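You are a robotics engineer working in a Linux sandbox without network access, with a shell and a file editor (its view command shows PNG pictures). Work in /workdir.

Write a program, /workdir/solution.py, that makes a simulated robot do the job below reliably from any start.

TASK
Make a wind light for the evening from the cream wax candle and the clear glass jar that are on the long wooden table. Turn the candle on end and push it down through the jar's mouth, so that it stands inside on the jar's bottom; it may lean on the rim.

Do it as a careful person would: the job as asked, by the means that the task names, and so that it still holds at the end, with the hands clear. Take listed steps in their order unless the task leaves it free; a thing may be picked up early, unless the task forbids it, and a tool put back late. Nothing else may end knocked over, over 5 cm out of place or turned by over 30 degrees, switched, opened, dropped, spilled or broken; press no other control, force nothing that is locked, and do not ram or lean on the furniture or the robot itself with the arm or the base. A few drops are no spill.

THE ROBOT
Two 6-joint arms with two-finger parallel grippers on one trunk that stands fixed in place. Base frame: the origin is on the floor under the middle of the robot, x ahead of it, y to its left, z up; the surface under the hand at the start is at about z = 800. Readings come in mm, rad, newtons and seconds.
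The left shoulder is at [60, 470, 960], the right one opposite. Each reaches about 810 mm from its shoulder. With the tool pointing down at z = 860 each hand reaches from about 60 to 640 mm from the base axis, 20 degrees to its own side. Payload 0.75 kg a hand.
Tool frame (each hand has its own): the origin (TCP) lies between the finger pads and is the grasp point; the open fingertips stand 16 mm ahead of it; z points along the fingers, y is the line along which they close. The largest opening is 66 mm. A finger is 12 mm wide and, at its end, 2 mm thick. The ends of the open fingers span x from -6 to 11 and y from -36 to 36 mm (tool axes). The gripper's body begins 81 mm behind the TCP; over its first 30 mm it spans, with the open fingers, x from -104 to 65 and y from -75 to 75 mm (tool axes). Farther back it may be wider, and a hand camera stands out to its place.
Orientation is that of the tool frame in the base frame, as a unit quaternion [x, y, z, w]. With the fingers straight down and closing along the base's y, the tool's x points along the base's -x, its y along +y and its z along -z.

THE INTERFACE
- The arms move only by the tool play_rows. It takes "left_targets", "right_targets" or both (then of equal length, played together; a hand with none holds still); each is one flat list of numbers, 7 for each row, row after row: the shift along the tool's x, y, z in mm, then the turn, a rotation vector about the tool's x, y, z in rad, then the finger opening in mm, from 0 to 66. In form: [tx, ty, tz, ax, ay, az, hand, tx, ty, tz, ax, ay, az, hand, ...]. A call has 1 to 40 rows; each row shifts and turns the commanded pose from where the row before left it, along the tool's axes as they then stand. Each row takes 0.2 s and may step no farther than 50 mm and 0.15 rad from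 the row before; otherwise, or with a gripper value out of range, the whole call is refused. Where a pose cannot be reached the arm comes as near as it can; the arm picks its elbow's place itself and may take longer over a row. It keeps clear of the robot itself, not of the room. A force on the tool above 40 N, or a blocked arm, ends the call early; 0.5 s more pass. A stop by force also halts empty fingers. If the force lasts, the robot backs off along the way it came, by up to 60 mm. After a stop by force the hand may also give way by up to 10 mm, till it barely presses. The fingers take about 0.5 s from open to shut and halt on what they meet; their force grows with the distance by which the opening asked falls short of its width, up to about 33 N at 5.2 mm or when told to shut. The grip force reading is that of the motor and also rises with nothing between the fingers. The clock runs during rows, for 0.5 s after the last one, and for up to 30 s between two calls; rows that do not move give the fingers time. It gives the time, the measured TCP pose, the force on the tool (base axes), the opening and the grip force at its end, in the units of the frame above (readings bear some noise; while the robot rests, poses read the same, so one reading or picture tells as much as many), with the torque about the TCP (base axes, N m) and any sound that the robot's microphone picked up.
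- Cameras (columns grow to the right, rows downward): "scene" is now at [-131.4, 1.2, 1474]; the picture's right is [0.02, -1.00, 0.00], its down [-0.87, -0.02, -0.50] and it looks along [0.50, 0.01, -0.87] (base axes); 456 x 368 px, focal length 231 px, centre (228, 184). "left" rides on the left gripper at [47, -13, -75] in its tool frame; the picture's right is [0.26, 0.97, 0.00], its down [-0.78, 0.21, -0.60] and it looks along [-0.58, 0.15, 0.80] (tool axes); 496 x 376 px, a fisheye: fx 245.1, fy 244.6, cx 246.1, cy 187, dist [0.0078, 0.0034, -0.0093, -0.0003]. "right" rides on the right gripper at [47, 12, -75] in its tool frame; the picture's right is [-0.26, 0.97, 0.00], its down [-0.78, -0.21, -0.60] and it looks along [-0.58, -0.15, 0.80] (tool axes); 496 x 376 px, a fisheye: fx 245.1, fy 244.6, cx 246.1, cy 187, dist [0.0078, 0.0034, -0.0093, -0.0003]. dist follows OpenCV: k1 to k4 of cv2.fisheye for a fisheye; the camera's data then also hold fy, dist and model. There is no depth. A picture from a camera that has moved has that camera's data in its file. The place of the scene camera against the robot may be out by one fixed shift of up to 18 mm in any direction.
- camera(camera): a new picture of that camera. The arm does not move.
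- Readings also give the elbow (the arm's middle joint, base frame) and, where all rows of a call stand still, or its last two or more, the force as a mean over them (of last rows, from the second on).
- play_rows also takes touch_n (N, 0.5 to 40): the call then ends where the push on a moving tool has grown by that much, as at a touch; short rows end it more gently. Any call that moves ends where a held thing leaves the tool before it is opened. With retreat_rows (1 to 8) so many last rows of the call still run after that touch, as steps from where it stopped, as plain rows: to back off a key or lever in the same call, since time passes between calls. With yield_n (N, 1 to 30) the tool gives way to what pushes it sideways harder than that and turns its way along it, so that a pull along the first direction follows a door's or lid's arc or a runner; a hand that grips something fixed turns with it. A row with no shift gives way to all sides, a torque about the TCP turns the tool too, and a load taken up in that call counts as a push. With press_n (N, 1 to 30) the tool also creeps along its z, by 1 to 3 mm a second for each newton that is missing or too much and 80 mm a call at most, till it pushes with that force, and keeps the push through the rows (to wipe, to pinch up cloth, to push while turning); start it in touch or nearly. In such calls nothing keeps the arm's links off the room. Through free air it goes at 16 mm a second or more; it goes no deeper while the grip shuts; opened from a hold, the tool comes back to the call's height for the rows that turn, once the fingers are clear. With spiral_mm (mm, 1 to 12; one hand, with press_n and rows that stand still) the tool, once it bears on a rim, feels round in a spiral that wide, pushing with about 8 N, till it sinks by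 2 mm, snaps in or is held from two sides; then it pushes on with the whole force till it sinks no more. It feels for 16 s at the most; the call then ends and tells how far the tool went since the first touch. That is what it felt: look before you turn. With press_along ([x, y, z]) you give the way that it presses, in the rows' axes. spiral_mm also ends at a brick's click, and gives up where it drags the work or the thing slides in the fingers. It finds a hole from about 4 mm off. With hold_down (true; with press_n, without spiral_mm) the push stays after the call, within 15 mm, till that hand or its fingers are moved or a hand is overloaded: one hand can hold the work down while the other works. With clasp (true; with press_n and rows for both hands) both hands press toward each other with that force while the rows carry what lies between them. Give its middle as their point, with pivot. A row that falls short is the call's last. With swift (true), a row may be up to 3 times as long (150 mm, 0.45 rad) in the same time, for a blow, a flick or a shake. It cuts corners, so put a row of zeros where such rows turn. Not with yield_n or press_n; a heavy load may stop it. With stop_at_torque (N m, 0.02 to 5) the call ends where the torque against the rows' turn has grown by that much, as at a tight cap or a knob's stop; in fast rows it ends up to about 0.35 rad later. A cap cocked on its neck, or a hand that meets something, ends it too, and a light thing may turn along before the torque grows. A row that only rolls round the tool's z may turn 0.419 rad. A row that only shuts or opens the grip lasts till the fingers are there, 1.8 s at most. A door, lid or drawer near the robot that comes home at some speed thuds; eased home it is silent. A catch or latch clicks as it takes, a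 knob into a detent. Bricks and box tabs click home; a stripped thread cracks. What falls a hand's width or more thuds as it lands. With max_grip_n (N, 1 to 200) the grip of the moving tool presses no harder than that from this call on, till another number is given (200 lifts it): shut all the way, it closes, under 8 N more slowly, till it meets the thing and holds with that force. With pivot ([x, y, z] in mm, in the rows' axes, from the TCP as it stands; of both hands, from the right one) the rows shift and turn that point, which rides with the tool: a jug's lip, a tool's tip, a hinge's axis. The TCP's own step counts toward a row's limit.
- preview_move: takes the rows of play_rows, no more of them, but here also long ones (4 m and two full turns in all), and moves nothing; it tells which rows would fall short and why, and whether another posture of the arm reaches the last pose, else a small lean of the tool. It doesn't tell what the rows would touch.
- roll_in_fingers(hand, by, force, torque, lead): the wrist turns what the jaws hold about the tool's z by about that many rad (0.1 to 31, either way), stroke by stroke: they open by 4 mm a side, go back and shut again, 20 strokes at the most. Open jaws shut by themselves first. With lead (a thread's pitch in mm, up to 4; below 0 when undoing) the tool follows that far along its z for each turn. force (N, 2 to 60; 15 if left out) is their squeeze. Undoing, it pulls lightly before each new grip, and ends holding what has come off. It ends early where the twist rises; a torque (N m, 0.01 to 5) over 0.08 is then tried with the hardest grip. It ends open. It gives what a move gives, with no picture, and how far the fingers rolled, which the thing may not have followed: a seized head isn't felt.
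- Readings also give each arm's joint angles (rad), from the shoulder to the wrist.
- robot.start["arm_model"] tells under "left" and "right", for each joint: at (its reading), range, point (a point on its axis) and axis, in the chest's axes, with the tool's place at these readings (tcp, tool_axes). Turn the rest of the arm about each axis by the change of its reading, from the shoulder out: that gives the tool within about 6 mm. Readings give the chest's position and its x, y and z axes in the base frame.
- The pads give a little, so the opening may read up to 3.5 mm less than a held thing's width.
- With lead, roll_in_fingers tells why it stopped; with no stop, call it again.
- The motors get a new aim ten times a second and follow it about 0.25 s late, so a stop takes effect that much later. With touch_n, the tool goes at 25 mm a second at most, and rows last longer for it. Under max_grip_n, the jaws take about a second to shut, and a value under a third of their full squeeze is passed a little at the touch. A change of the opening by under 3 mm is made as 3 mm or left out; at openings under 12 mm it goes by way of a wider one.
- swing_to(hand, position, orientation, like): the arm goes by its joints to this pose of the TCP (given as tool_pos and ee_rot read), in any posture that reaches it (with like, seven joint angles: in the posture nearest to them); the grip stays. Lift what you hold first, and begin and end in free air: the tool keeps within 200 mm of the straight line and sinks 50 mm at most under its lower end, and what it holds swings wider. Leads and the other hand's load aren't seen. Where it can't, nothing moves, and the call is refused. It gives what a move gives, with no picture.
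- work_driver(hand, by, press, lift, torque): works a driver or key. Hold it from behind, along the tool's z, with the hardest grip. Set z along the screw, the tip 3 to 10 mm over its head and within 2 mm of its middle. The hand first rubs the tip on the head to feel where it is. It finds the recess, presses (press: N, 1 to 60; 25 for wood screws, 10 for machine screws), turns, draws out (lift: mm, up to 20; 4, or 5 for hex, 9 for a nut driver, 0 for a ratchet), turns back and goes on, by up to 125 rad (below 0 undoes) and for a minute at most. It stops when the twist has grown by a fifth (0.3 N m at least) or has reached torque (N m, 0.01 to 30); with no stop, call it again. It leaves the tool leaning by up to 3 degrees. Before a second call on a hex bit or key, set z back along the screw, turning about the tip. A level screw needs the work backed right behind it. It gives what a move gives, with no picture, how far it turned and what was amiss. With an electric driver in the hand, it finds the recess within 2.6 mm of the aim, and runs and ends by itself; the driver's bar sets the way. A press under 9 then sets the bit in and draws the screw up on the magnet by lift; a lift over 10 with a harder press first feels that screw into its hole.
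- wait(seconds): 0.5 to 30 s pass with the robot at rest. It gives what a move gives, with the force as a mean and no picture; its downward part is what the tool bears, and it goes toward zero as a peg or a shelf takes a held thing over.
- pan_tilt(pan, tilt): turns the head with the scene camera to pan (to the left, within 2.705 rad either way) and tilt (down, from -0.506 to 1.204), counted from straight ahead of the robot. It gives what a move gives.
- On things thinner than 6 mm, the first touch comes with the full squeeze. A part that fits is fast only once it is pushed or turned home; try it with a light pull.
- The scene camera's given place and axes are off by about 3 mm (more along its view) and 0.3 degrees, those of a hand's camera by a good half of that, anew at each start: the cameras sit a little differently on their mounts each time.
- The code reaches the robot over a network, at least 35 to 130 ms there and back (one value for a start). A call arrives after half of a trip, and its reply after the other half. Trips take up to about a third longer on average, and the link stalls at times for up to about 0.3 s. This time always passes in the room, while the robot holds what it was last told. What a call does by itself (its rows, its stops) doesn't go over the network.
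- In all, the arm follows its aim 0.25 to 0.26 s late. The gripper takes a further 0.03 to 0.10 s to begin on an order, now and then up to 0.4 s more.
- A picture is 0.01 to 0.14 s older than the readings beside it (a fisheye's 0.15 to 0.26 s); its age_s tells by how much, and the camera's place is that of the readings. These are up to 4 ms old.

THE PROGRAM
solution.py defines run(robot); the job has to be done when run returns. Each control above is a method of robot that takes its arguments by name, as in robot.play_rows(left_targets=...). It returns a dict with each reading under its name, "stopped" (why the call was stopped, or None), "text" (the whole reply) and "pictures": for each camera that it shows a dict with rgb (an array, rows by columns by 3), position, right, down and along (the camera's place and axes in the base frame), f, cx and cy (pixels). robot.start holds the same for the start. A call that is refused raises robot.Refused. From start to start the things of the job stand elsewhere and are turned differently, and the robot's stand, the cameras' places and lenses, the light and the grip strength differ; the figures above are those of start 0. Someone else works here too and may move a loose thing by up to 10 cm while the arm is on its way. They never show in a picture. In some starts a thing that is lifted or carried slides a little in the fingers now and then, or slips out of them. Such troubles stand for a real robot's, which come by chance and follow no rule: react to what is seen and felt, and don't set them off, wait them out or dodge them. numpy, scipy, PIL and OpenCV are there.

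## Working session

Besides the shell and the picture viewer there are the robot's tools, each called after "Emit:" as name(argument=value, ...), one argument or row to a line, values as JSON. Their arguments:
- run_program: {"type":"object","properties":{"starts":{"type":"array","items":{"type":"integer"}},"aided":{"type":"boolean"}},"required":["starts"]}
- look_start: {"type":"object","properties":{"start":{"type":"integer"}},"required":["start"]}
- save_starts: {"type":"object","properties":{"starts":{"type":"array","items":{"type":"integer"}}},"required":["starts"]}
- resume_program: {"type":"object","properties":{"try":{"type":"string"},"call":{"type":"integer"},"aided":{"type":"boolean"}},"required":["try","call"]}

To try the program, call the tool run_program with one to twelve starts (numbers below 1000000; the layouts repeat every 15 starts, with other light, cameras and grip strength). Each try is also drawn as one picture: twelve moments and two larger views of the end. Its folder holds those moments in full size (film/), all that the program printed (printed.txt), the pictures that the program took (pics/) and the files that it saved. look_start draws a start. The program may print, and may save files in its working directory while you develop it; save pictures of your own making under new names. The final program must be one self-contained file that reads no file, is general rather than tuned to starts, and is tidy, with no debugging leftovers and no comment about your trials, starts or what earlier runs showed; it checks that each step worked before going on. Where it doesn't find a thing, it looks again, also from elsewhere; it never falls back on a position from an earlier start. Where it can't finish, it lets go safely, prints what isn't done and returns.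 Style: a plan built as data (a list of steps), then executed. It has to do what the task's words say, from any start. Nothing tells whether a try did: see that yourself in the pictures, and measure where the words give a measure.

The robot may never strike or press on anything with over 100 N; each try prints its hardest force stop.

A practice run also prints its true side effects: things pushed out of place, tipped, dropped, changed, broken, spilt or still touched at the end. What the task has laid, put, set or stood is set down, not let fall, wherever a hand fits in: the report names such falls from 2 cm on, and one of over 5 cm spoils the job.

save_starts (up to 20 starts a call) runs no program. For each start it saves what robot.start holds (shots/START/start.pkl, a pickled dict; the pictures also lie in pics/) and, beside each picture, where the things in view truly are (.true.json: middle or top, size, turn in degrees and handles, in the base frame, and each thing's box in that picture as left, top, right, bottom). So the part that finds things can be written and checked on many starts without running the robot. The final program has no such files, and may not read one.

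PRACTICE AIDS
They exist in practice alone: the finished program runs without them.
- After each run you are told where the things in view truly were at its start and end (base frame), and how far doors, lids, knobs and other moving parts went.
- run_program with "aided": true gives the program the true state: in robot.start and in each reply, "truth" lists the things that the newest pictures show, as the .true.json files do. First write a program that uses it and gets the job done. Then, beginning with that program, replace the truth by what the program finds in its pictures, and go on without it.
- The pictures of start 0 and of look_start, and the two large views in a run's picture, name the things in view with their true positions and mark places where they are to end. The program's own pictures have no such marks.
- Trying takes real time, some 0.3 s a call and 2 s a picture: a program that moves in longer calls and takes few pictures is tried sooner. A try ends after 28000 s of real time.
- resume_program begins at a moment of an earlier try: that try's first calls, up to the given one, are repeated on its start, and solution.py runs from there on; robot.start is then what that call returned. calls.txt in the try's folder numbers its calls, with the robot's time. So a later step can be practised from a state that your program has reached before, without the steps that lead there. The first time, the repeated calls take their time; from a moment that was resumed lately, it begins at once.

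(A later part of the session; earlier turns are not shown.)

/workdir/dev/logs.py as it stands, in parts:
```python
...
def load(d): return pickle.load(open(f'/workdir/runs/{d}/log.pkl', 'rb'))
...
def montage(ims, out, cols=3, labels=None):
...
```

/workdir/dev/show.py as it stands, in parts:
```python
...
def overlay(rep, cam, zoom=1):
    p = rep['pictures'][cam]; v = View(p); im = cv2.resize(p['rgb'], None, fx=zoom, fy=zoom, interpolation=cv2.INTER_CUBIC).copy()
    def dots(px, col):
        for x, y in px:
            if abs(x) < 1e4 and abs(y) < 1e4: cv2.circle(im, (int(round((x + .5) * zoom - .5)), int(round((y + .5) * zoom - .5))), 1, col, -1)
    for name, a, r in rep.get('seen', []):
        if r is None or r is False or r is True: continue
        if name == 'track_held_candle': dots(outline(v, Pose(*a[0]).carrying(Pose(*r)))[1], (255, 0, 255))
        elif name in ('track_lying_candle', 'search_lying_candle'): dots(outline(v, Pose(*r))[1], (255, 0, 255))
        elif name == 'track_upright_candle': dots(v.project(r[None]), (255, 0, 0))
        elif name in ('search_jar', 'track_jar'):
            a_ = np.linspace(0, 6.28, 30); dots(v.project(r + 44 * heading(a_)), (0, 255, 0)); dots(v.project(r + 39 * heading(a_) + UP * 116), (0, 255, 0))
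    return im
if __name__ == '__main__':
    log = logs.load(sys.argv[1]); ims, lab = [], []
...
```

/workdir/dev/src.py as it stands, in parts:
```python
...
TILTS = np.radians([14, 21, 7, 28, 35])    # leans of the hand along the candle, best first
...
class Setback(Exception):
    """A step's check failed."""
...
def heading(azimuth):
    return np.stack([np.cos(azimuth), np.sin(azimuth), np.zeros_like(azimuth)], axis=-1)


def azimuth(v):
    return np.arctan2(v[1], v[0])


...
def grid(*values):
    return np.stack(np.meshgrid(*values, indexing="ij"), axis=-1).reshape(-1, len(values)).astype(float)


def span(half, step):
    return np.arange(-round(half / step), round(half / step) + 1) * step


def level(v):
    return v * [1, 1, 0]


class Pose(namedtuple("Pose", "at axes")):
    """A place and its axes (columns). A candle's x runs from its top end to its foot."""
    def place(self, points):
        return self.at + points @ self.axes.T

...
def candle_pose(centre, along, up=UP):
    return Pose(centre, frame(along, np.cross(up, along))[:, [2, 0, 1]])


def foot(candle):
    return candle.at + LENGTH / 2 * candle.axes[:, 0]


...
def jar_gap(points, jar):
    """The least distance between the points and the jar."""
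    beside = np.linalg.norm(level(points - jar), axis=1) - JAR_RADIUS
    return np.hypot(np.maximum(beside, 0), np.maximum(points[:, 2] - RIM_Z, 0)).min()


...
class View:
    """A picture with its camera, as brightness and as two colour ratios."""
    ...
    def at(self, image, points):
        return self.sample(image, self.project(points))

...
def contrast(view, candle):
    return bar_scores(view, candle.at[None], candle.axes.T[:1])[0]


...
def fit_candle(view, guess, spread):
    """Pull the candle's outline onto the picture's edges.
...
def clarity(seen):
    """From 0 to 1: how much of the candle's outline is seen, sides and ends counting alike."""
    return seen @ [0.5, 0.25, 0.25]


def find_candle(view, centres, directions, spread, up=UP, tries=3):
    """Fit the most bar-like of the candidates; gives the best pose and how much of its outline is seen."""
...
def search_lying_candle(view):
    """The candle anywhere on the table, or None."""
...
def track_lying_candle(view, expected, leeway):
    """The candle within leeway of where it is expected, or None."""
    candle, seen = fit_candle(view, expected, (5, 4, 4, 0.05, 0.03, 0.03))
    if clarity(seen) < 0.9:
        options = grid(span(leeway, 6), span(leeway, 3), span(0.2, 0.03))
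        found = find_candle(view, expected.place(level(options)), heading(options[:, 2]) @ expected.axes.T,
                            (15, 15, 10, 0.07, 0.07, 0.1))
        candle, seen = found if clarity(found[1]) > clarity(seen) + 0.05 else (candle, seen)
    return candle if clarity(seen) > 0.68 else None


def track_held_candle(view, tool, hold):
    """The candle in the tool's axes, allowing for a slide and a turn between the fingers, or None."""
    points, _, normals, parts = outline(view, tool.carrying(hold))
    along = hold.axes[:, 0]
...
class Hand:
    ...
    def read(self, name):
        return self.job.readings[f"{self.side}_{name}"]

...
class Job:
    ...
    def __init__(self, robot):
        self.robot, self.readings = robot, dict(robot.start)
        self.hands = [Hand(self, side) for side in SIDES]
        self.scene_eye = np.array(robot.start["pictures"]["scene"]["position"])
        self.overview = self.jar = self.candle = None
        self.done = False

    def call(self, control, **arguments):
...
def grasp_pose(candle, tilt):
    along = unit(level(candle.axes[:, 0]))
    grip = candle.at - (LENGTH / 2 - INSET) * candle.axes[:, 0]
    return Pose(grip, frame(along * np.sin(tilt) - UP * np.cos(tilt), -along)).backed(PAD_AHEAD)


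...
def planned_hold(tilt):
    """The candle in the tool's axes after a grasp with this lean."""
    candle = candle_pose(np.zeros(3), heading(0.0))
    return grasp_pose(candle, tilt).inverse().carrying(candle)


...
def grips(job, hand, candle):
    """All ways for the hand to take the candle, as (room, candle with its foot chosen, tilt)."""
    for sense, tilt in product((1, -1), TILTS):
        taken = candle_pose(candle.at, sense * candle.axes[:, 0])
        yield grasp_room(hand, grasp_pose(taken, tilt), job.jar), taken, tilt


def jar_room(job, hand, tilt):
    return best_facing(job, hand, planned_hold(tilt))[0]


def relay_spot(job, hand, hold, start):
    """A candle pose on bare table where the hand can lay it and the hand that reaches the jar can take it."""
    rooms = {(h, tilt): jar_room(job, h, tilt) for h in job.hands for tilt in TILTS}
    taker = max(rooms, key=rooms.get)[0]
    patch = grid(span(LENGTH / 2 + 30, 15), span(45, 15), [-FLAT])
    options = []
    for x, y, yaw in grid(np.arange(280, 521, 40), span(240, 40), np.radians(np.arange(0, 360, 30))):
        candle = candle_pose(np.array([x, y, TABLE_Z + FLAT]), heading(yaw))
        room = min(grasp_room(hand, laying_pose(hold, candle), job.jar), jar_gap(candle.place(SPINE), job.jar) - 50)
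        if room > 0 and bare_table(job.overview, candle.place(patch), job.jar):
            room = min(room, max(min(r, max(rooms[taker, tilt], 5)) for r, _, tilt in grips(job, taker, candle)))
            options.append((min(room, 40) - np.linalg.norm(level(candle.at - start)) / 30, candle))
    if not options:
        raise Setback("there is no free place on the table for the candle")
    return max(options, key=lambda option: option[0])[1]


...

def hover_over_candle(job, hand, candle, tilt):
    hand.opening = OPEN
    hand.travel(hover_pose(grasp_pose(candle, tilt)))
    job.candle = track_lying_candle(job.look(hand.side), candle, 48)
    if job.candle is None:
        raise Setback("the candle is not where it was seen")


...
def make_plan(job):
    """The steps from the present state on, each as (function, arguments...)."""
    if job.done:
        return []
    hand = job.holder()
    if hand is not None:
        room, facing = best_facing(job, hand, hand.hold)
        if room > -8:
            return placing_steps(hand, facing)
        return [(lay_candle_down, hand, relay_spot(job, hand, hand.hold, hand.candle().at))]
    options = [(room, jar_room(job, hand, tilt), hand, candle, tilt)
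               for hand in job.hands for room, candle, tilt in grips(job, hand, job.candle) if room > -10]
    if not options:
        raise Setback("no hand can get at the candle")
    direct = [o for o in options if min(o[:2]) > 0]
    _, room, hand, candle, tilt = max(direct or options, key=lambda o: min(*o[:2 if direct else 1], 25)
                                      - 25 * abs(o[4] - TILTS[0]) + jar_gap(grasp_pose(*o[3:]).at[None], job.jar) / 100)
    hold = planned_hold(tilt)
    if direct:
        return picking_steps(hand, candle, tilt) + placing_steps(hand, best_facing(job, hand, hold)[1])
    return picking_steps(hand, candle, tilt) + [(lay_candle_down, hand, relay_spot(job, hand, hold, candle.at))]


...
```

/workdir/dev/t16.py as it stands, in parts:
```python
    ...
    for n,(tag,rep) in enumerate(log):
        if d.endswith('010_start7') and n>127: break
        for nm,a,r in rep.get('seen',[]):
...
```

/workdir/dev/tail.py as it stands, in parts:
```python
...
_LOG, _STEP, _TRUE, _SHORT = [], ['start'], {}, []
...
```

```bash
cd /workdir; cat > dev/t17.py <<'E'
import sys, glob, os, json; sys.path.insert(0,'/workdir/dev')
from show import *
from PIL import Image
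np.set_printoptions(precision=0, suppress=True)
ims=[];lab=[]
for d in ['012_start123','012_start126','013_start4501','013_start4508','013_start4513','013_start77704','013_start77709']:
    fs=sorted(f for f in glob.glob(f'runs/{d}/pics/*.png'))
    calls=open(f'runs/{d}/calls.txt').read().splitlines()
    out=[];prev=None;pick=None
    for i,f in enumerate(fs):
        if 'scene' in f and not os.path.basename(f).startswith('000'):
            j=json.load(open(f[:-4]+'.json')); j['rgb']=np.array(Image.open(f).convert('RGB'))
            c=search_lying_candle(View(j))
            if c is not None:
                out.append((os.path.basename(f)[:3],c.at[:2],round(np.degrees(azimuth(c.axes[:,0])))%180))
                if prev is not None and pick is None and (d!='012_start126' or len(out)==3): pick=i
                prev=c
    print(d,out[:4])
    if pick:
        for f in fs[pick-2:pick]: ims.append(Image.open(f).resize((330,250))); lab.append(d[9:]+' '+os.path.basename(f))
logs.montage(ims,'m.png',4,lab)
E
python dev/t17.py; cmp solution.py dev/src.py && echo same
```

```text
012_start123 [('005', array([ 410., -264.]), 25), ('019', array([ 368., -348.]), 25), ('080', array([ 706., -271.]), 161)]
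012_start126 [('005', array([ 357., -212.]), 106), ('040', array([ 349., -218.]), 105), ('055', array([ 390., -278.]), 106), ('099', array([775.,  36.]), 177)]
013_start4501 [('005', array([438.,  52.]), 79), ('020', array([460., 101.]), 79), ('075', array([316.,   5.]), 120)]
013_start4508 [('005', array([295., -24.]), 58), ('020', array([355., -53.]), 62), ('059', array([653., 228.]), 3), ('063', array([581., 213.]), 3)]
013_start4513 [('005', array([ 428., -185.]), 90), ('065', array([326., -85.]), 123), ('095', array([326., -85.]), 123), ('178', array([530., 223.]), 18)]
013_start77704 [('005', array([ 491., -230.]), 63), ('019', array([ 445., -153.]), 62), ('056', array([608.,  42.]), 3), ('075', array([576.,  44.]), 6)]
013_start77709 [('005', array([ 434., -147.]), 103), ('020', array([ 378., -145.]), 107), ('063', array([733.,  36.]), 1), ('067', array([519.,  97.]), 11)]
same
```

View /workdir/pics/m.png

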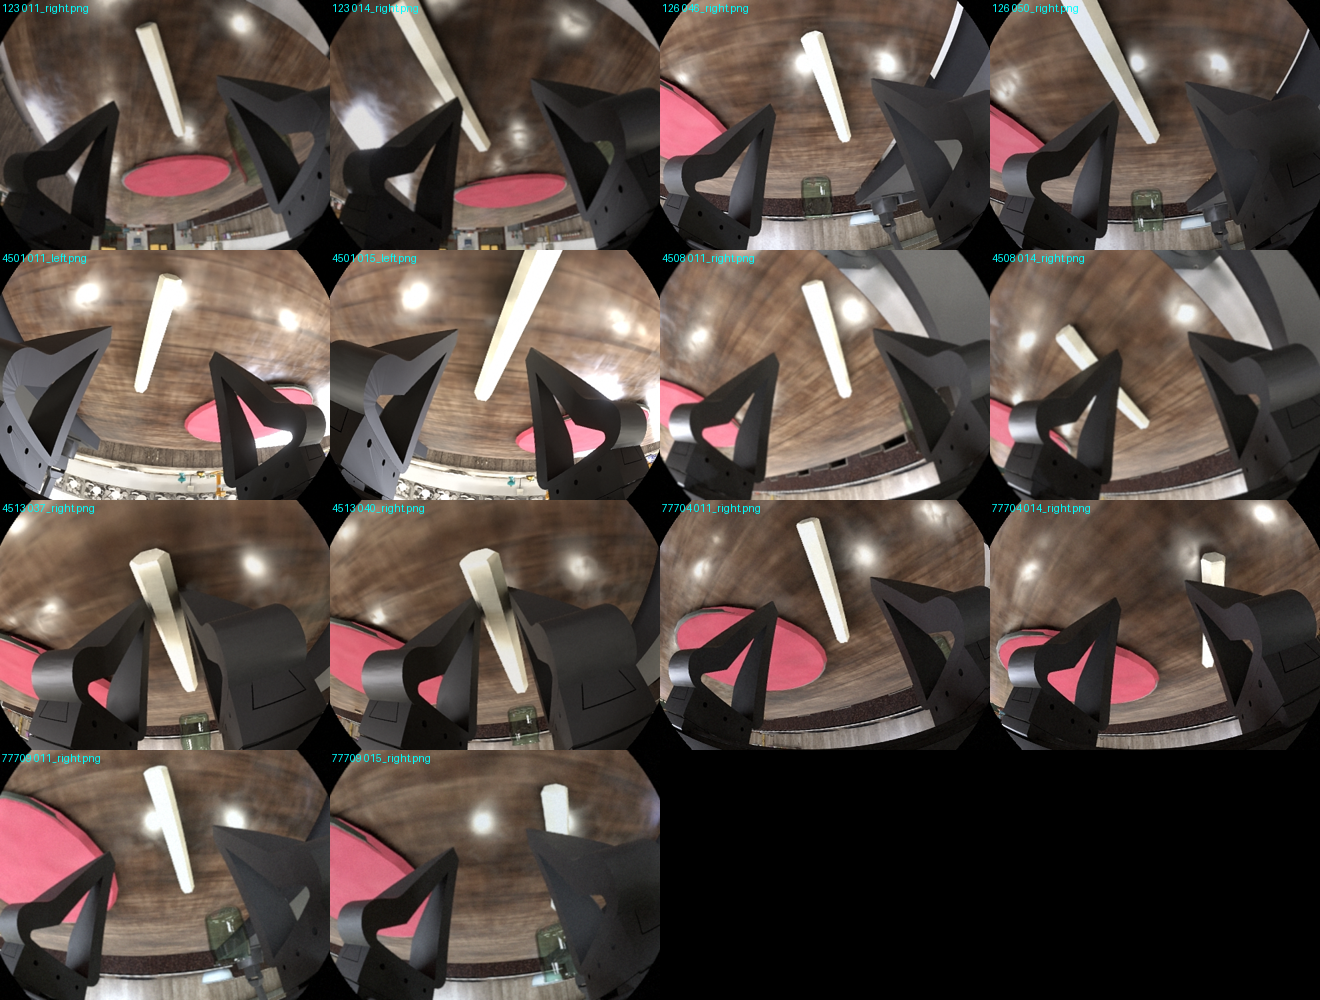

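```bash
cd /workdir; python - <<'E'
import sys, glob, os, json; sys.path.insert(0,'/workdir/dev')
from show import *
from PIL import Image
fs=[f for f in sorted(glob.glob('runs/013_start4513/pics/*.png')) if 65<int(os.path.basename(f)[:3])<130 and 'left' in f]
print([os.path.basename(f) for f in fs])
logs.montage([Image.open(f).resize((372,282)) for f in fs[:12]],'m.png',4,[os.path.basename(f) for f in fs[:12]])
E
sed -n 60,86p runs/013_start4513/calls.txt | cut -c1-140
```

```text
['067_left.png', '071_left.png', '074_left.png', '089_left.png', '097_left.png', '101_left.png', '104_left.png', '119_left.png', '121_left.png', '124_left.png', '128_left.png']
60 72.5 s camera
61 73.9 s play_rows
62 75.2 s play_rows
63 75.3 s camera
64 76.5 s play_rows
65 77.3 s play_rows
66 78.0 s play_rows
67 78.8 s play_rows
68 79.6 s play_rows
69 80.3 s play_rows
70 81.5 s play_rows
71 82.8 s play_rows
72 83.6 s play_rows
73 84.4 s play_rows
74 85.1 s play_rows
75 85.9 s play_rows
76 85.9 s camera
77 88.8 s play_rows
78 93.7 s play_rows
79 94.8 s pan_tilt
80 94.8 s camera
81 99.7 s play_rows
82 99.7 s camera
83 101.2 s play_rows
84 102.5 s play_rows
85 102.6 s camera
86 103.9 s play_rows
```

View /workdir/pics/m.png

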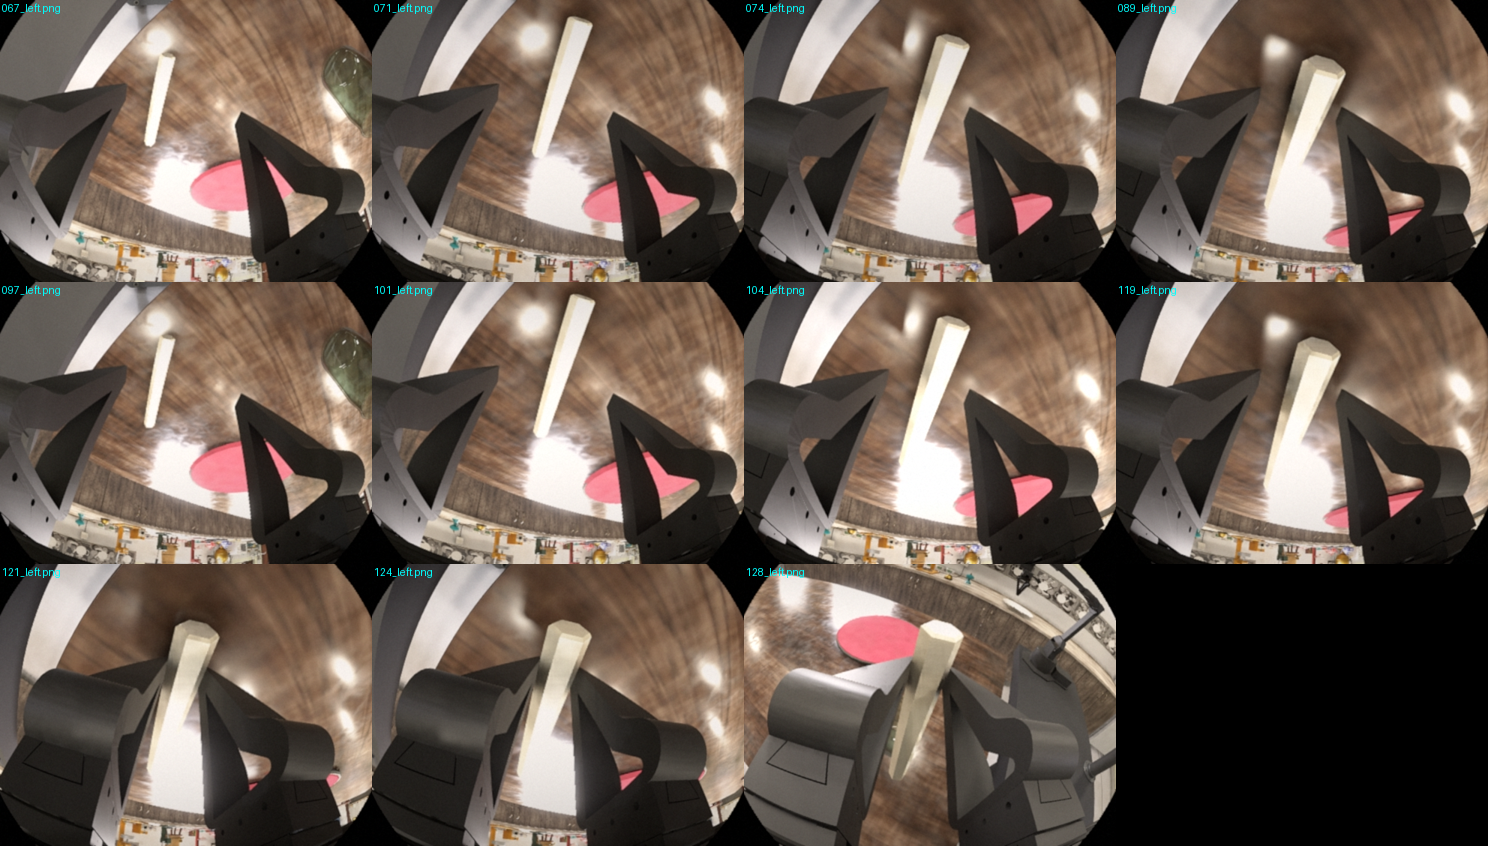

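```bash
cd /workdir; cat > dev/t18.py <<'E'
# replay the approach pictures of unaided runs and of logged runs through the lying tracker, showing the evidence
import sys, glob, os, json; sys.path.insert(0,'/workdir/dev')
from show import *
from PIL import Image
np.set_printoptions(precision=2, suppress=True, linewidth=200)
def V(f):
    j=json.load(open(f[:-4]+'.json')); j['rgb']=np.array(Image.open(f).convert('RGB')); return View(j)
def ev(v,e,lw):
    c,s=fit_candle(v,e,(5,4,4,.05,.03,.03)); o=grid(span(lw,6),span(lw,3),span(.2,.03))
    c2,s2=find_candle(v,e.place(level(o)),heading(o[:,2])@e.axes.T,(15,15,10,.07,.07,.1))
    r=track_lying_candle(v,e,lw)
    return r,min(clarity(s),clarity(s2)),max(clarity(s),clarity(s2)),f'direct {s} c{contrast(v,c):.2f} d{np.linalg.norm(c.at-e.at):3.0f} | search {s2} c{contrast(v,c2):.2f} d{np.linalg.norm(c2.at-e.at):3.0f} -> {r is not None}'
if __name__=='__main__':
    P='runs/013_start4513/pics/'
    for a,rest in (('065',['067','071','074','089']),('095',['097','101','104','119'])):
        c=search_lying_candle(V(P+a+'_scene.png')); c=candle_pose(c.at,c.axes[:,0]*np.sign(c.axes[0,0]))
        for n,lw in zip(rest,(48,24,24,12)):
            r,_,_,t=ev(V(P+n+'_left.png'),c,lw); print(n,t); c=r or c
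    for d in sorted(glob.glob('runs/009_*')+glob.glob('runs/01[01]_*')):
        log=logs.load(os.path.basename(d))
        for n,(tag,rep) in enumerate(log):
            if d.endswith('010_start7') and n>140: break
            for nm,a,r in rep.get('seen',[]):
                if nm=='track_lying_candle':
                    r,lo,hi,t=ev(View(list(rep['pictures'].values())[0]),Pose(*a[0]),a[1])
                    if hi<0.85: print(d[5:],n,tag[:6],t)
E
python dev/t18.py | cut -c1-170
```

```text
067 direct [0.21 0.   0.22] c-0.20 d  7 | search [1.   0.56 1.  ] c0.64 d 22 -> True
071 direct [1.   0.44 0.56] c0.60 d  7 | search [1.   0.56 0.56] c0.60 d  8 -> True
074 direct [0.83 1.   0.33] c0.42 d  3 | search [0.83 1.   0.33] c0.42 d  3 -> True
089 direct [0.69 1.   0.33] c0.25 d  1 | search [0.71 1.   0.33] c0.25 d  1 -> False
097 direct [0.23 0.   0.22] c-0.20 d  6 | search [1.   0.56 1.  ] c0.68 d 21 -> True
101 direct [1.   1.   0.78] c0.63 d  8 | search [1.   1.   0.67] c0.63 d  9 -> True
104 direct [0.83 1.   0.33] c0.41 d  3 | search [0.83 1.   0.33] c0.41 d  4 -> True
119 direct [0.71 1.   0.33] c0.24 d  2 | search [0.71 1.   0.33] c0.24 d  2 -> True
009_start1 12 close_ direct [0.02 0.   0.67] c-0.09 d  6 | search [0.35 0.   0.44] c0.10 d 43 -> False
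009_start10 55 grip_c direct [0.65 1.   0.67] c0.19 d  3 | search [0.65 1.   0.67] c0.18 d  3 -> True
009_start3 42 close_ direct [0.4  0.   0.89] c0.22 d  8 | search [0.52 0.   0.56] c0.26 d 18 -> False
009_start3 50 close_ direct [1.   1.   0.33] c0.62 d  4 | search [1.   1.   0.33] c0.63 d  4 -> True
009_start3 58 close_ direct [1.   1.   0.33] c0.60 d  3 | search [1.   1.   0.33] c0.61 d  4 -> True
010_start12 12 close_ direct [0.46 0.11 0.78] c0.28 d 12 | search [0.79 0.   1.  ] c0.56 d 60 -> False
010_start13 12 close_ direct [0.19 0.67 0.11] c0.13 d  4 | search [0.21 1.   0.33] c0.07 d 36 -> False
010_start13 21 close_ direct [0.96 0.   1.  ] c0.49 d  6 | search [0.94 0.   1.  ] c0.42 d  8 -> True
010_start14 54 hover_ direct [0.96 0.   1.  ] c0.58 d 11 | search [0.96 0.   1.  ] c0.58 d 13 -> True
010_start16 6 hover_ direct [0.94 0.33 0.44] c0.66 d  6 | search [0.92 0.22 1.  ] c0.55 d 26 -> True
010_start17 12 close_ direct [0.02 0.   0.22] c-0.14 d  7 | search [0.17 0.89 0.44] c0.01 d 32 -> False
010_start3 6 hover_ direct [1.   0.33 0.78] c0.68 d 11 | search [1.   0.22 0.89] c0.68 d 14 -> True
010_start3 71 close_ direct [0.96 1.   0.33] c0.60 d  3 | search [0.96 1.   0.33] c0.60 d  3 -> True
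010_start7 132 hover_ direct [0.04 0.11 0.22] c-0.07 d  4 | search [0.5  0.   0.33] c0.05 d 54 -> False
010_start7 137 hover_ direct [0.04 0.11 0.33] c-0.06 d  2 | search [0.52 0.44 0.22] c0.03 d 74 -> False
011_start1 56 hover_ direct [0.98 0.   1.  ] c0.64 d  7 | search [0.98 0.   1.  ] c0.63 d 14 -> True
```

```bash
cd /workdir; cp dev/src.py dev/src_v3.py; python - <<'E'
s=open('dev/src.py').read()
def rep(a,b):
    global s
    assert s.count(a)==1,a
    s=s.replace(a,b)
rep('''    """The candle within leeway of where it is expected, or None."""
    candle, seen = fit_candle(view, expected, (5, 4, 4, 0.05, 0.03, 0.03))
    if clarity(seen) < 0.9:
        options = grid(span(leeway, 6), span(leeway, 3), span(0.2, 0.03))
        found = find_candle(view, expected.place(level(options)), heading(options[:, 2]) @ expected.axes.T,
                            (15, 15, 10, 0.07, 0.07, 0.1))
        candle, seen = found if clarity(found[1]) > clarity(seen) + 0.05 else (candle, seen)
    return candle if clarity(seen) > 0.68 else None
''','''    """The candle within leeway of where it is expected, or None.

    Right at the expected place its sides and top end will do, since glare may hide the foot.
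    """
    candle, seen = fit_candle(view, expected, (5, 4, 4, 0.05, 0.03, 0.03))
    if clarity(seen) < 0.9:
        options = grid(span(leeway, 6), span(leeway, 3), span(0.2, 0.03))
        moved, better = find_candle(view, expected.place(level(options)), heading(options[:, 2]) @ expected.axes.T,
                                    (15, 15, 10, 0.07, 0.07, 0.1))
        if clarity(better) > max(clarity(seen) + 0.05, 0.68):
            return moved
    return candle if clarity(seen) > 0.68 or (seen[0] > 0.5 and seen[1] > 0.85) else None
''')
rep('''        self.overview = self.jar = self.candle = None
''','''        self.overview = self.jar = self.candle = None
        self.approaches = []
''')
rep('''def hover_over_candle(job, hand, candle, tilt):
''','''def hover_over_candle(job, hand, candle, tilt):
    job.approaches.append((hand, candle))
''')
rep('''def relay_spot(job, hand, hold, start):
''','''Grip = namedtuple("Grip", "room jar_room hand candle tilt")


def choose_grip(job):
    """How to take the lying candle: if possible in a way not yet tried twice, by a hand that reaches the jar."""
    def tries(grip):
        return sum(hand is grip.hand and np.linalg.norm(foot(candle) - foot(grip.candle)) < 8
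                   for hand, candle in job.approaches)

    def merit(grip):
        room = min(grip.room, grip.jar_room) if direct else grip.room
        from_jar = jar_gap(grasp_pose(grip.candle, grip.tilt).at[None], job.jar)
        return min(room, 25) - 25 * abs(grip.tilt - TILTS[0]) + from_jar / 100

    options = [Grip(room, jar_room(job, hand, tilt), hand, candle, tilt)
               for hand in job.hands for room, candle, tilt in grips(job, hand, job.candle) if room > -10]
    if not options:
        raise Setback("no hand can get at the candle")
    options = [grip for grip in options if tries(grip) < 2] or options
    direct = [grip for grip in options if min(grip.room, grip.jar_room) > 0]
    return max(direct or options, key=merit)


def relay_spot(job, hand, hold, start):
''')
rep('''    options = [(room, jar_room(job, hand, tilt), hand, candle, tilt)
               for hand in job.hands for room, candle, tilt in grips(job, hand, job.candle) if room > -10]
    if not options:
        raise Setback("no hand can get at the candle")
    direct = [o for o in options if min(o[:2]) > 0]
    _, room, hand, candle, tilt = max(direct or options, key=lambda o: min(*o[:2 if direct else 1], 25)
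                                      - 25 * abs(o[4] - TILTS[0]) + jar_gap(grasp_pose(*o[3:]).at[None], job.jar) / 100)
    hold = planned_hold(tilt)
    if direct:
''','''    _, room, hand, candle, tilt = choose_grip(job)
    hold = planned_hold(tilt)
    if room > 0:
''')
open('dev/src.py','w').write(s)
E
python dev/t18.py | awk '{print $1,$2,$NF}' | tr '\n' ';'; echo; python dev/t12.py 009 011 | grep -v 'in jar' | cut -c1-150
cat > dev/faults.py <<'E'

# ---- fault injection: the first approach never sees the candle
_hov = hover_over_candle
def hover_over_candle(job, hand, candle, tilt):
    _hov(job, hand, candle, tilt)
    h, c = job.approaches[0]
    if h is hand and np.linalg.norm(foot(c) - foot(candle)) < 8:
        _SHORT.append('injected'); raise Setback('injected')
E
cat dev/src.py dev/tail.py dev/faults.py > solution.py; python -c "import solution"; awk 'length>120' dev/src.py
```

```text
067 direct True;071 direct True;074 direct True;089 direct True;097 direct True;101 direct True;104 direct True;119 direct True;009_start1 12 False;009_start10 55 True;009_start3 42 False;009_start3 50 True;009_start3 58 True;010_start12 12 False;010_start13 12 False;010_start13 21 True;010_start14 54 True;010_start16 6 True;010_start17 12 False;010_start3 6 True;010_start3 71 True;010_start7 132 False;010_start7 137 False;011_start1 56 True;
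009_start0 6 hover_over_candle old [ 287.8 -168.5  813.4] new [ 287.9 -166.3  809.7] [ 0.1  2.2 -5. ]
009_start1 37 grip_candle old None new [383.6  74.8 810. ] None
009_start10 55 grip_candle old None new [ 415.9 -233.2  806.9] None
009_start2 6 hover_over_candle old [ 362.  -103.   816.1] new [ 363.4 -100.4  811.6] [ 1.4  2.5 -6.2]
009_start3 38 hover_over_candle old [ 369.  -291.3  816. ] new [ 371.3 -290.4  810.3] [ 2.2  0.8 -8. ]
009_start3 48 hover_over_candle old [ 379.8 -388.4  816.1] new [ 381.9 -387.2  810.9] [ 1.9  1.  -7.5]
009_start3 50 close_in old None new [ 382.3 -387.1  813.6] None
009_start3 56 hover_over_candle old [ 379.7 -388.1  816.7] new [ 381.8 -386.9  811.2] [ 2.1  1.1 -7.7]
009_start3 58 close_in old None new [ 382.2 -387.5  814.9] None
009_start3 64 hover_over_candle old [ 379.7 -388.5  817.4] new [ 382.  -387.2  811.4] [ 2.2  1.1 -8.5]
009_start4 6 hover_over_candle old [ 495.4 -237.2  821.3] new [ 497.4 -234.   815.9] [ 2.   3.1 -7.2]Traceback (most recent call last):
  File "/workdir/dev/t12.py", line 17, in <module>
    x = candle_in_jar(v.since(b), a[0]); y = candle_in_jar(v, a[0])
                      ~~~~~~~^^^
  File "/workdir/dev/src.py", line 220, in since
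    exposure = np.median((now + 5) / (before + 5), axis=(0, 1))
                         ~~~~~~~~~~^~~~~~~~~~~~~~
ValueError: operands could not be broadcast together with shapes (368,456,3) (376,496,3) 
```

Emit:
run_program(
  starts=[0,1,3,5,8,11],
  aided=true,
)

```text
start 0: the program ran to its end; ended at 98 s after 78 calls; force stops 0; side effects: none; picture: runs/014_start0/film.png
truly, at the start (base frame, mm): wax candle middle [295.0, -161.0, 809.0], turned 92.0 degrees; jar top [414.0, 71.0, 806.0], turned 177.0 degrees; preserving jar middle [414.0, 71.0, 858.0], turned 177.0 degrees; quilted pot pad middle [690.0, -215.0, 807.0]
truly, at the end (base frame, mm): wax candle middle [413.0, 71.0, 896.0], turned -120.0 degrees; jar top [414.0, 71.0, 806.0], turned 177.0 degrees; preserving jar middle [414.0, 71.0, 858.0], turned 177.0 degrees
['injected', 'injected'] The candle stands in the jar.

start 1: the program ran to its end; ended at 179 s after 140 calls; force stops 0; side effects: none; picture: runs/014_start1/film.png
truly, at the start (base frame, mm): wax candle middle [440.0, 45.0, 809.0], turned 79.0 degrees; jar top [561.0, 269.0, 806.0], turned -159.0 degrees; preserving jar middle [561.0, 269.0, 858.0], turned -159.0 degrees; quilted pot pad middle [690.0, -165.0, 807.0]
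truly, at the end (base frame, mm): wax candle middle [559.0, 267.0, 896.0], turned 94.0 degrees; jar top [561.0, 269.0, 806.0], turned -159.0 degrees; preserving jar middle [561.0, 269.0, 858.0], turned -159.0 degrees
['injected', 'injected'] The candle stands in the jar.

start 3: the program ran to its end; ended at 93 s after 74 calls; force stops 0; side effects: none; picture: runs/014_start3/film.png
truly, at the start (base frame, mm): wax candle middle [404.0, -271.0, 809.0], turned 26.0 degrees; jar top [424.0, -132.0, 806.0], turned 97.0 degrees; preserving jar middle [424.0, -132.0, 858.0], turned 97.0 degrees
truly, at the end (base frame, mm): wax candle middle [404.0, -271.0, 809.0], turned 26.0 degrees; jar top [424.0, -132.0, 806.0], turned 97.0 degrees; preserving jar middle [424.0, -132.0, 858.0], turned 97.0 degrees
['injected', 'injected', 'injected', 'injected', 'injected', 'injected', 'injected', 'injected', 'injected', 'injected', 'injected', 'injected'] Not done: the candle does not stand in the jar.

start 5: the program ran to its end; ended at 100 s after 77 calls; force stops 0; side effects: none; picture: runs/014_start5/film.png
truly, at the start (base frame, mm): wax candle middle [415.0, -250.0, 809.0], turned -164.0 degrees; jar top [346.0, -25.0, 806.0], turned -97.0 degrees; preserving jar middle [346.0, -25.0, 858.0], turned -97.0 degrees
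truly, at the end (base frame, mm): wax candle middle [354.0, -24.0, 896.0], turned -70.0 degrees; jar top [346.0, -25.0, 806.0], turned -97.0 degrees
['injected', 'injected'] The candle stands in the jar.

start 8: the program ran to its end; ended at 136 s after 103 calls; force stops 0; side effects: none; picture: runs/014_start8/film.png
truly, at the start (base frame, mm): wax candle middle [294.0, -21.0, 809.0], turned 58.0 degrees; jar top [264.0, 203.0, 806.0], turned -100.0 degrees; preserving jar middle [264.0, 203.0, 858.0], turned -100.0 degrees; quilted pot pad middle [690.0, -165.0, 807.0]
truly, at the end (base frame, mm): wax candle middle [267.0, 204.0, 896.0], turned -33.0 degrees; jar top [264.0, 203.0, 806.0], turned -100.0 degrees; preserving jar middle [264.0, 203.0, 858.0], turned -100.0 degrees
['injected', 'injected', 'close_in: there is no room for the hand at the candle'] The candle stands in the jar.

start 11: the program ran to its end; ended at 101 s after 85 calls; force stops 0; side effects: none; picture: runs/014_start11/film.png
truly, at the start (base frame, mm): wax candle middle [429.0, -307.0, 809.0], turned -97.0 degrees; jar top [317.0, -59.0, 806.0], turned -125.0 degrees; preserving jar middle [317.0, -59.0, 858.0], turned -125.0 degrees; quilted pot pad middle [690.0, -165.0, 807.0]
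truly, at the end (base frame, mm): wax candle middle [321.0, -61.0, 896.0], turned 80.0 degrees; jar top [317.0, -59.0, 806.0], turned -125.0 degrees; preserving jar middle [317.0, -59.0, 858.0], turned -125.0 degrees
['injected', 'injected'] The candle stands in the jar.
```

```bash
cd /workdir; python - <<'E'
s=open('dev/src.py').read()
a="if tries(grip) < 2] or options"
assert s.count(a)==1
open('dev/src.py','w').write(s.replace(a,"if grip.room > 0 and tries(grip) < 2] or options"))
E
cp dev/src.py solution.py; python -c "import solution"; awk 'length>120' solution.py; grep -n -A22 '^def choose_grip' solution.py
```

```text
706:def choose_grip(job):
707-    """How to take the lying candle: if possible in a way not yet tried twice, by a hand that reaches the jar."""
708-    def tries(grip):
709-        return sum(hand is grip.hand and np.linalg.norm(foot(candle) - foot(grip.candle)) < 8
710-                   for hand, candle in job.approaches)
711-
712-    def merit(grip):
713-        room = min(grip.room, grip.jar_room) if direct else grip.room
714-        from_jar = jar_gap(grasp_pose(grip.candle, grip.tilt).at[None], job.jar)
715-        return min(room, 25) - 25 * abs(grip.tilt - TILTS[0]) + from_jar / 100
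716-
717-    options = [Grip(room, jar_room(job, hand, tilt), hand, candle, tilt)
718-               for hand in job.hands for room, candle, tilt in grips(job, hand, job.candle) if room > -10]
719-    if not options:
720-        raise Setback("no hand can get at the candle")
721-    options = [grip for grip in options if grip.room > 0 and tries(grip) < 2] or options
722-    direct = [grip for grip in options if min(grip.room, grip.jar_room) > 0]
723-    return max(direct or options, key=merit)
724-
725-
726-def relay_spot(job, hand, hold, start):
727-    """A candle pose on bare table where the hand can lay it and the hand that reaches the jar can take it."""
728-    rooms = {(h, tilt): jar_room(job, h, tilt) for h in job.hands for tilt in TILTS}
```

Emit:
run_program(
  starts=[3000,3001,3002,3003,3004,3005,3006,3007,3008,3009,3010,3011],
)

```text
start 3000: the program ran to its end; ended at 84 s after 72 calls; force stops 0; side effects: none; picture: runs/015_start3000/film.png
truly, at the start (base frame, mm): wax candle middle [295.0, -161.0, 809.0], turned 92.0 degrees; jar top [414.0, 71.0, 806.0], turned 177.0 degrees; preserving jar middle [414.0, 71.0, 858.0], turned 177.0 degrees; quilted pot pad middle [690.0, -215.0, 807.0]
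truly, at the end (base frame, mm): wax candle middle [416.0, 72.0, 896.0], turned -78.0 degrees; jar top [414.0, 71.0, 806.0], turned 177.0 degrees; preserving jar middle [414.0, 71.0, 858.0], turned 177.0 degrees
The candle stands in the jar.

start 3001: the program ran to its end; ended at 133 s after 106 calls; force stops 0; side effects: none; picture: runs/015_start3001/film.png
truly, at the start (base frame, mm): wax candle middle [440.0, 45.0, 809.0], turned 79.0 degrees; jar top [561.0, 269.0, 806.0], turned -159.0 degrees; preserving jar middle [561.0, 269.0, 858.0], turned -159.0 degrees; quilted pot pad middle [690.0, -165.0, 807.0]
truly, at the end (base frame, mm): wax candle middle [555.0, 270.0, 896.0], turned 91.0 degrees; jar top [561.0, 269.0, 806.0], turned -159.0 degrees; preserving jar middle [561.0, 269.0, 858.0], turned -159.0 degrees
Setback: the candle slipped out of the fingers.
Setback: the candle is not where it was seen.
The candle stands in the jar.

start 3002: the program ran to its end; ended at 126 s after 111 calls; force stops 0; side effects: none; picture: runs/015_start3002/film.png
truly, at the start (base frame, mm): wax candle middle [360.0, -98.0, 809.0], turned -116.0 degrees; jar top [408.0, 77.0, 806.0], turned 56.0 degrees; preserving jar middle [408.0, 77.0, 858.0], turned 56.0 degrees; quilted pot pad middle [690.0, -165.0, 807.0]
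truly, at the end (base frame, mm): wax candle middle [416.0, 79.0, 896.0], turned 159.0 degrees; jar top [408.0, 77.0, 806.0], turned 56.0 degrees; preserving jar middle [408.0, 77.0, 858.0], turned 56.0 degrees
Setback: the candle slipped out of the fingers.
The candle stands in the jar.

start 3003: the program ran to its end; ended at 348 s after 240 calls; force stops 0; side effects: candle on the floor; candle was not pressed home; picture: runs/015_start3003/film.png
truly, at the start (base frame, mm): wax candle middle [404.0, -271.0, 809.0], turned 26.0 degrees; jar top [424.0, -132.0, 806.0], turned 97.0 degrees; preserving jar middle [424.0, -132.0, 858.0], turned 97.0 degrees
truly, at the end (base frame, mm): wax candle middle [195.0, -149.0, 9.0], turned -133.0 degrees; jar top [424.0, -132.0, 806.0], turned 97.0 degrees; preserving jar middle [424.0, -132.0, 858.0], turned 97.0 degrees
Setback: the candle has gone from under the hand.
Setback: the candle slipped out of the fingers.
Setback: the candle slipped out of the fingers.
Setback: the candle is not where it was seen.
Setback: the candle is not where it was seen.
Setback: the candle is not where it was seen.
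Setback: the candle is not where it was seen.
Setback: the candle is not where it was seen.
Setback: the candle is not where it was seen.
Setback: the candle is not where it was seen.
Setback: the candle is not where it was seen.
Setback: there is no room for the hand at the candle.
Not done: the candle does not stand in the jar.

start 3004: the program ran to its end; ended at 192 s after 172 calls; force stops 0; side effects: none; picture: runs/015_start3004/film.png
truly, at the start (base frame, mm): wax candle middle [497.0, -232.0, 809.0], turned 63.0 degrees; jar top [424.0, 26.0, 806.0], turned -58.0 degrees; preserving jar middle [424.0, 26.0, 858.0], turned -58.0 degrees
truly, at the end (base frame, mm): wax candle middle [428.0, 29.0, 896.0], turned -12.0 degrees; jar top [424.0, 26.0, 806.0], turned -58.0 degrees
Setback: the candle slipped out of the fingers.
Setback: the candle slipped out of the fingers.
Setback: the candle slipped out of the fingers.
The candle stands in the jar.

start 3005: the program ran to its end; ended at 110 s after 103 calls; force stops 0; side effects: none; picture: runs/015_start3005/film.png
truly, at the start (base frame, mm): wax candle middle [415.0, -250.0, 809.0], turned -164.0 degrees; jar top [346.0, -25.0, 806.0], turned -97.0 degrees; preserving jar middle [346.0, -25.0, 858.0], turned -97.0 degrees
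truly, at the end (base frame, mm): wax candle middle [350.0, -22.0, 896.0], turned 143.0 degrees; jar top [346.0, -25.0, 806.0], turned -97.0 degrees
Setback: the candle slipped out of the fingers.
The candle stands in the jar.

start 3006: the program ran to its end; ended at 93 s after 83 calls; force stops 0; side effects: none; picture: runs/015_start3006/film.png
truly, at the start (base frame, mm): wax candle middle [356.0, -208.0, 809.0], turned -74.0 degrees; jar top [385.0, 110.0, 806.0], turned -124.0 degrees; preserving jar middle [385.0, 110.0, 858.0], turned -124.0 degrees
truly, at the end (base frame, mm): wax candle middle [389.0, 115.0, 896.0], turned -61.0 degrees; jar top [385.0, 110.0, 806.0], turned -124.0 degrees; preserving jar middle [385.0, 110.0, 858.0], turned -124.0 degrees
The candle stands in the jar.

start 3007: the program ran to its end; ended at 146 s after 129 calls; force stops 0; side effects: none; picture: runs/015_start3007/film.png
truly, at the start (base frame, mm): wax candle middle [402.0, -138.0, 809.0], turned -113.0 degrees; jar top [483.0, 297.0, 806.0], turned -92.0 degrees; preserving jar middle [483.0, 297.0, 858.0], turned -92.0 degrees; quilted pot pad middle [690.0, -165.0, 807.0]
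truly, at the end (base frame, mm): wax candle middle [481.0, 277.0, 895.0], turned 67.0 degrees; jar top [483.0, 297.0, 806.0], turned -92.0 degrees; preserving jar middle [483.0, 297.0, 858.0], turned -92.0 degrees
The candle stands in the jar.

start 3008: the program ran to its end; ended at 79 s after 68 calls; force stops 0; side effects: none; picture: runs/015_start3008/film.png
truly, at the start (base frame, mm): wax candle middle [294.0, -21.0, 809.0], turned 58.0 degrees; jar top [264.0, 203.0, 806.0], turned -100.0 degrees; preserving jar middle [264.0, 203.0, 858.0], turned -100.0 degrees; quilted pot pad middle [690.0, -165.0, 807.0]
truly, at the end (base frame, mm): wax candle middle [266.0, 204.0, 896.0], turned -38.0 degrees; jar top [264.0, 203.0, 806.0], turned -100.0 degrees; preserving jar middle [264.0, 203.0, 858.0], turned -100.0 degrees
The candle stands in the jar.

start 3009: the program ran to its end; ended at 88 s after 76 calls; force stops 0; side effects: none; picture: runs/015_start3009/film.png
truly, at the start (base frame, mm): wax candle middle [433.0, -160.0, 809.0], turned 103.0 degrees; jar top [320.0, 48.0, 806.0], turned 12.0 degrees; preserving jar middle [320.0, 48.0, 858.0], turned 12.0 degrees; quilted pot pad middle [690.0, -115.0, 807.0]
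truly, at the end (base frame, mm): wax candle middle [322.0, 54.0, 896.0], turned -55.0 degrees; jar top [320.0, 48.0, 806.0], turned 12.0 degrees
The candle stands in the jar.

start 3010: the program ran to its end; ended at 83 s after 74 calls; force stops 0; side effects: none; picture: runs/015_start3010/film.png
truly, at the start (base frame, mm): wax candle middle [428.0, -222.0, 809.0], turned 156.0 degrees; jar top [447.0, 115.0, 806.0], turned -164.0 degrees; preserving jar middle [447.0, 115.0, 858.0], turned -164.0 degrees; quilted pot pad middle [690.0, -165.0, 807.0]
truly, at the end (base frame, mm): wax candle middle [461.0, 121.0, 896.0], turned -121.0 degrees; jar top [447.0, 115.0, 806.0], turned -164.0 degrees; preserving jar middle [447.0, 115.0, 858.0], turned -164.0 degrees
The candle stands in the jar.

start 3011: the program ran to its end; ended at 88 s after 75 calls; force stops 0; side effects: none; picture: runs/015_start3011/film.png
truly, at the start (base frame, mm): wax candle middle [429.0, -307.0, 809.0], turned -97.0 degrees; jar top [317.0, -59.0, 806.0], turned -125.0 degrees; preserving jar middle [317.0, -59.0, 858.0], turned -125.0 degrees
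truly, at the end (base frame, mm): wax candle middle [318.0, -60.0, 896.0], turned -104.0 degrees; jar top [317.0, -59.0, 806.0], turned -125.0 degrees; preserving jar middle [317.0, -59.0, 858.0], turned -125.0 degrees
The candle stands in the jar.
```

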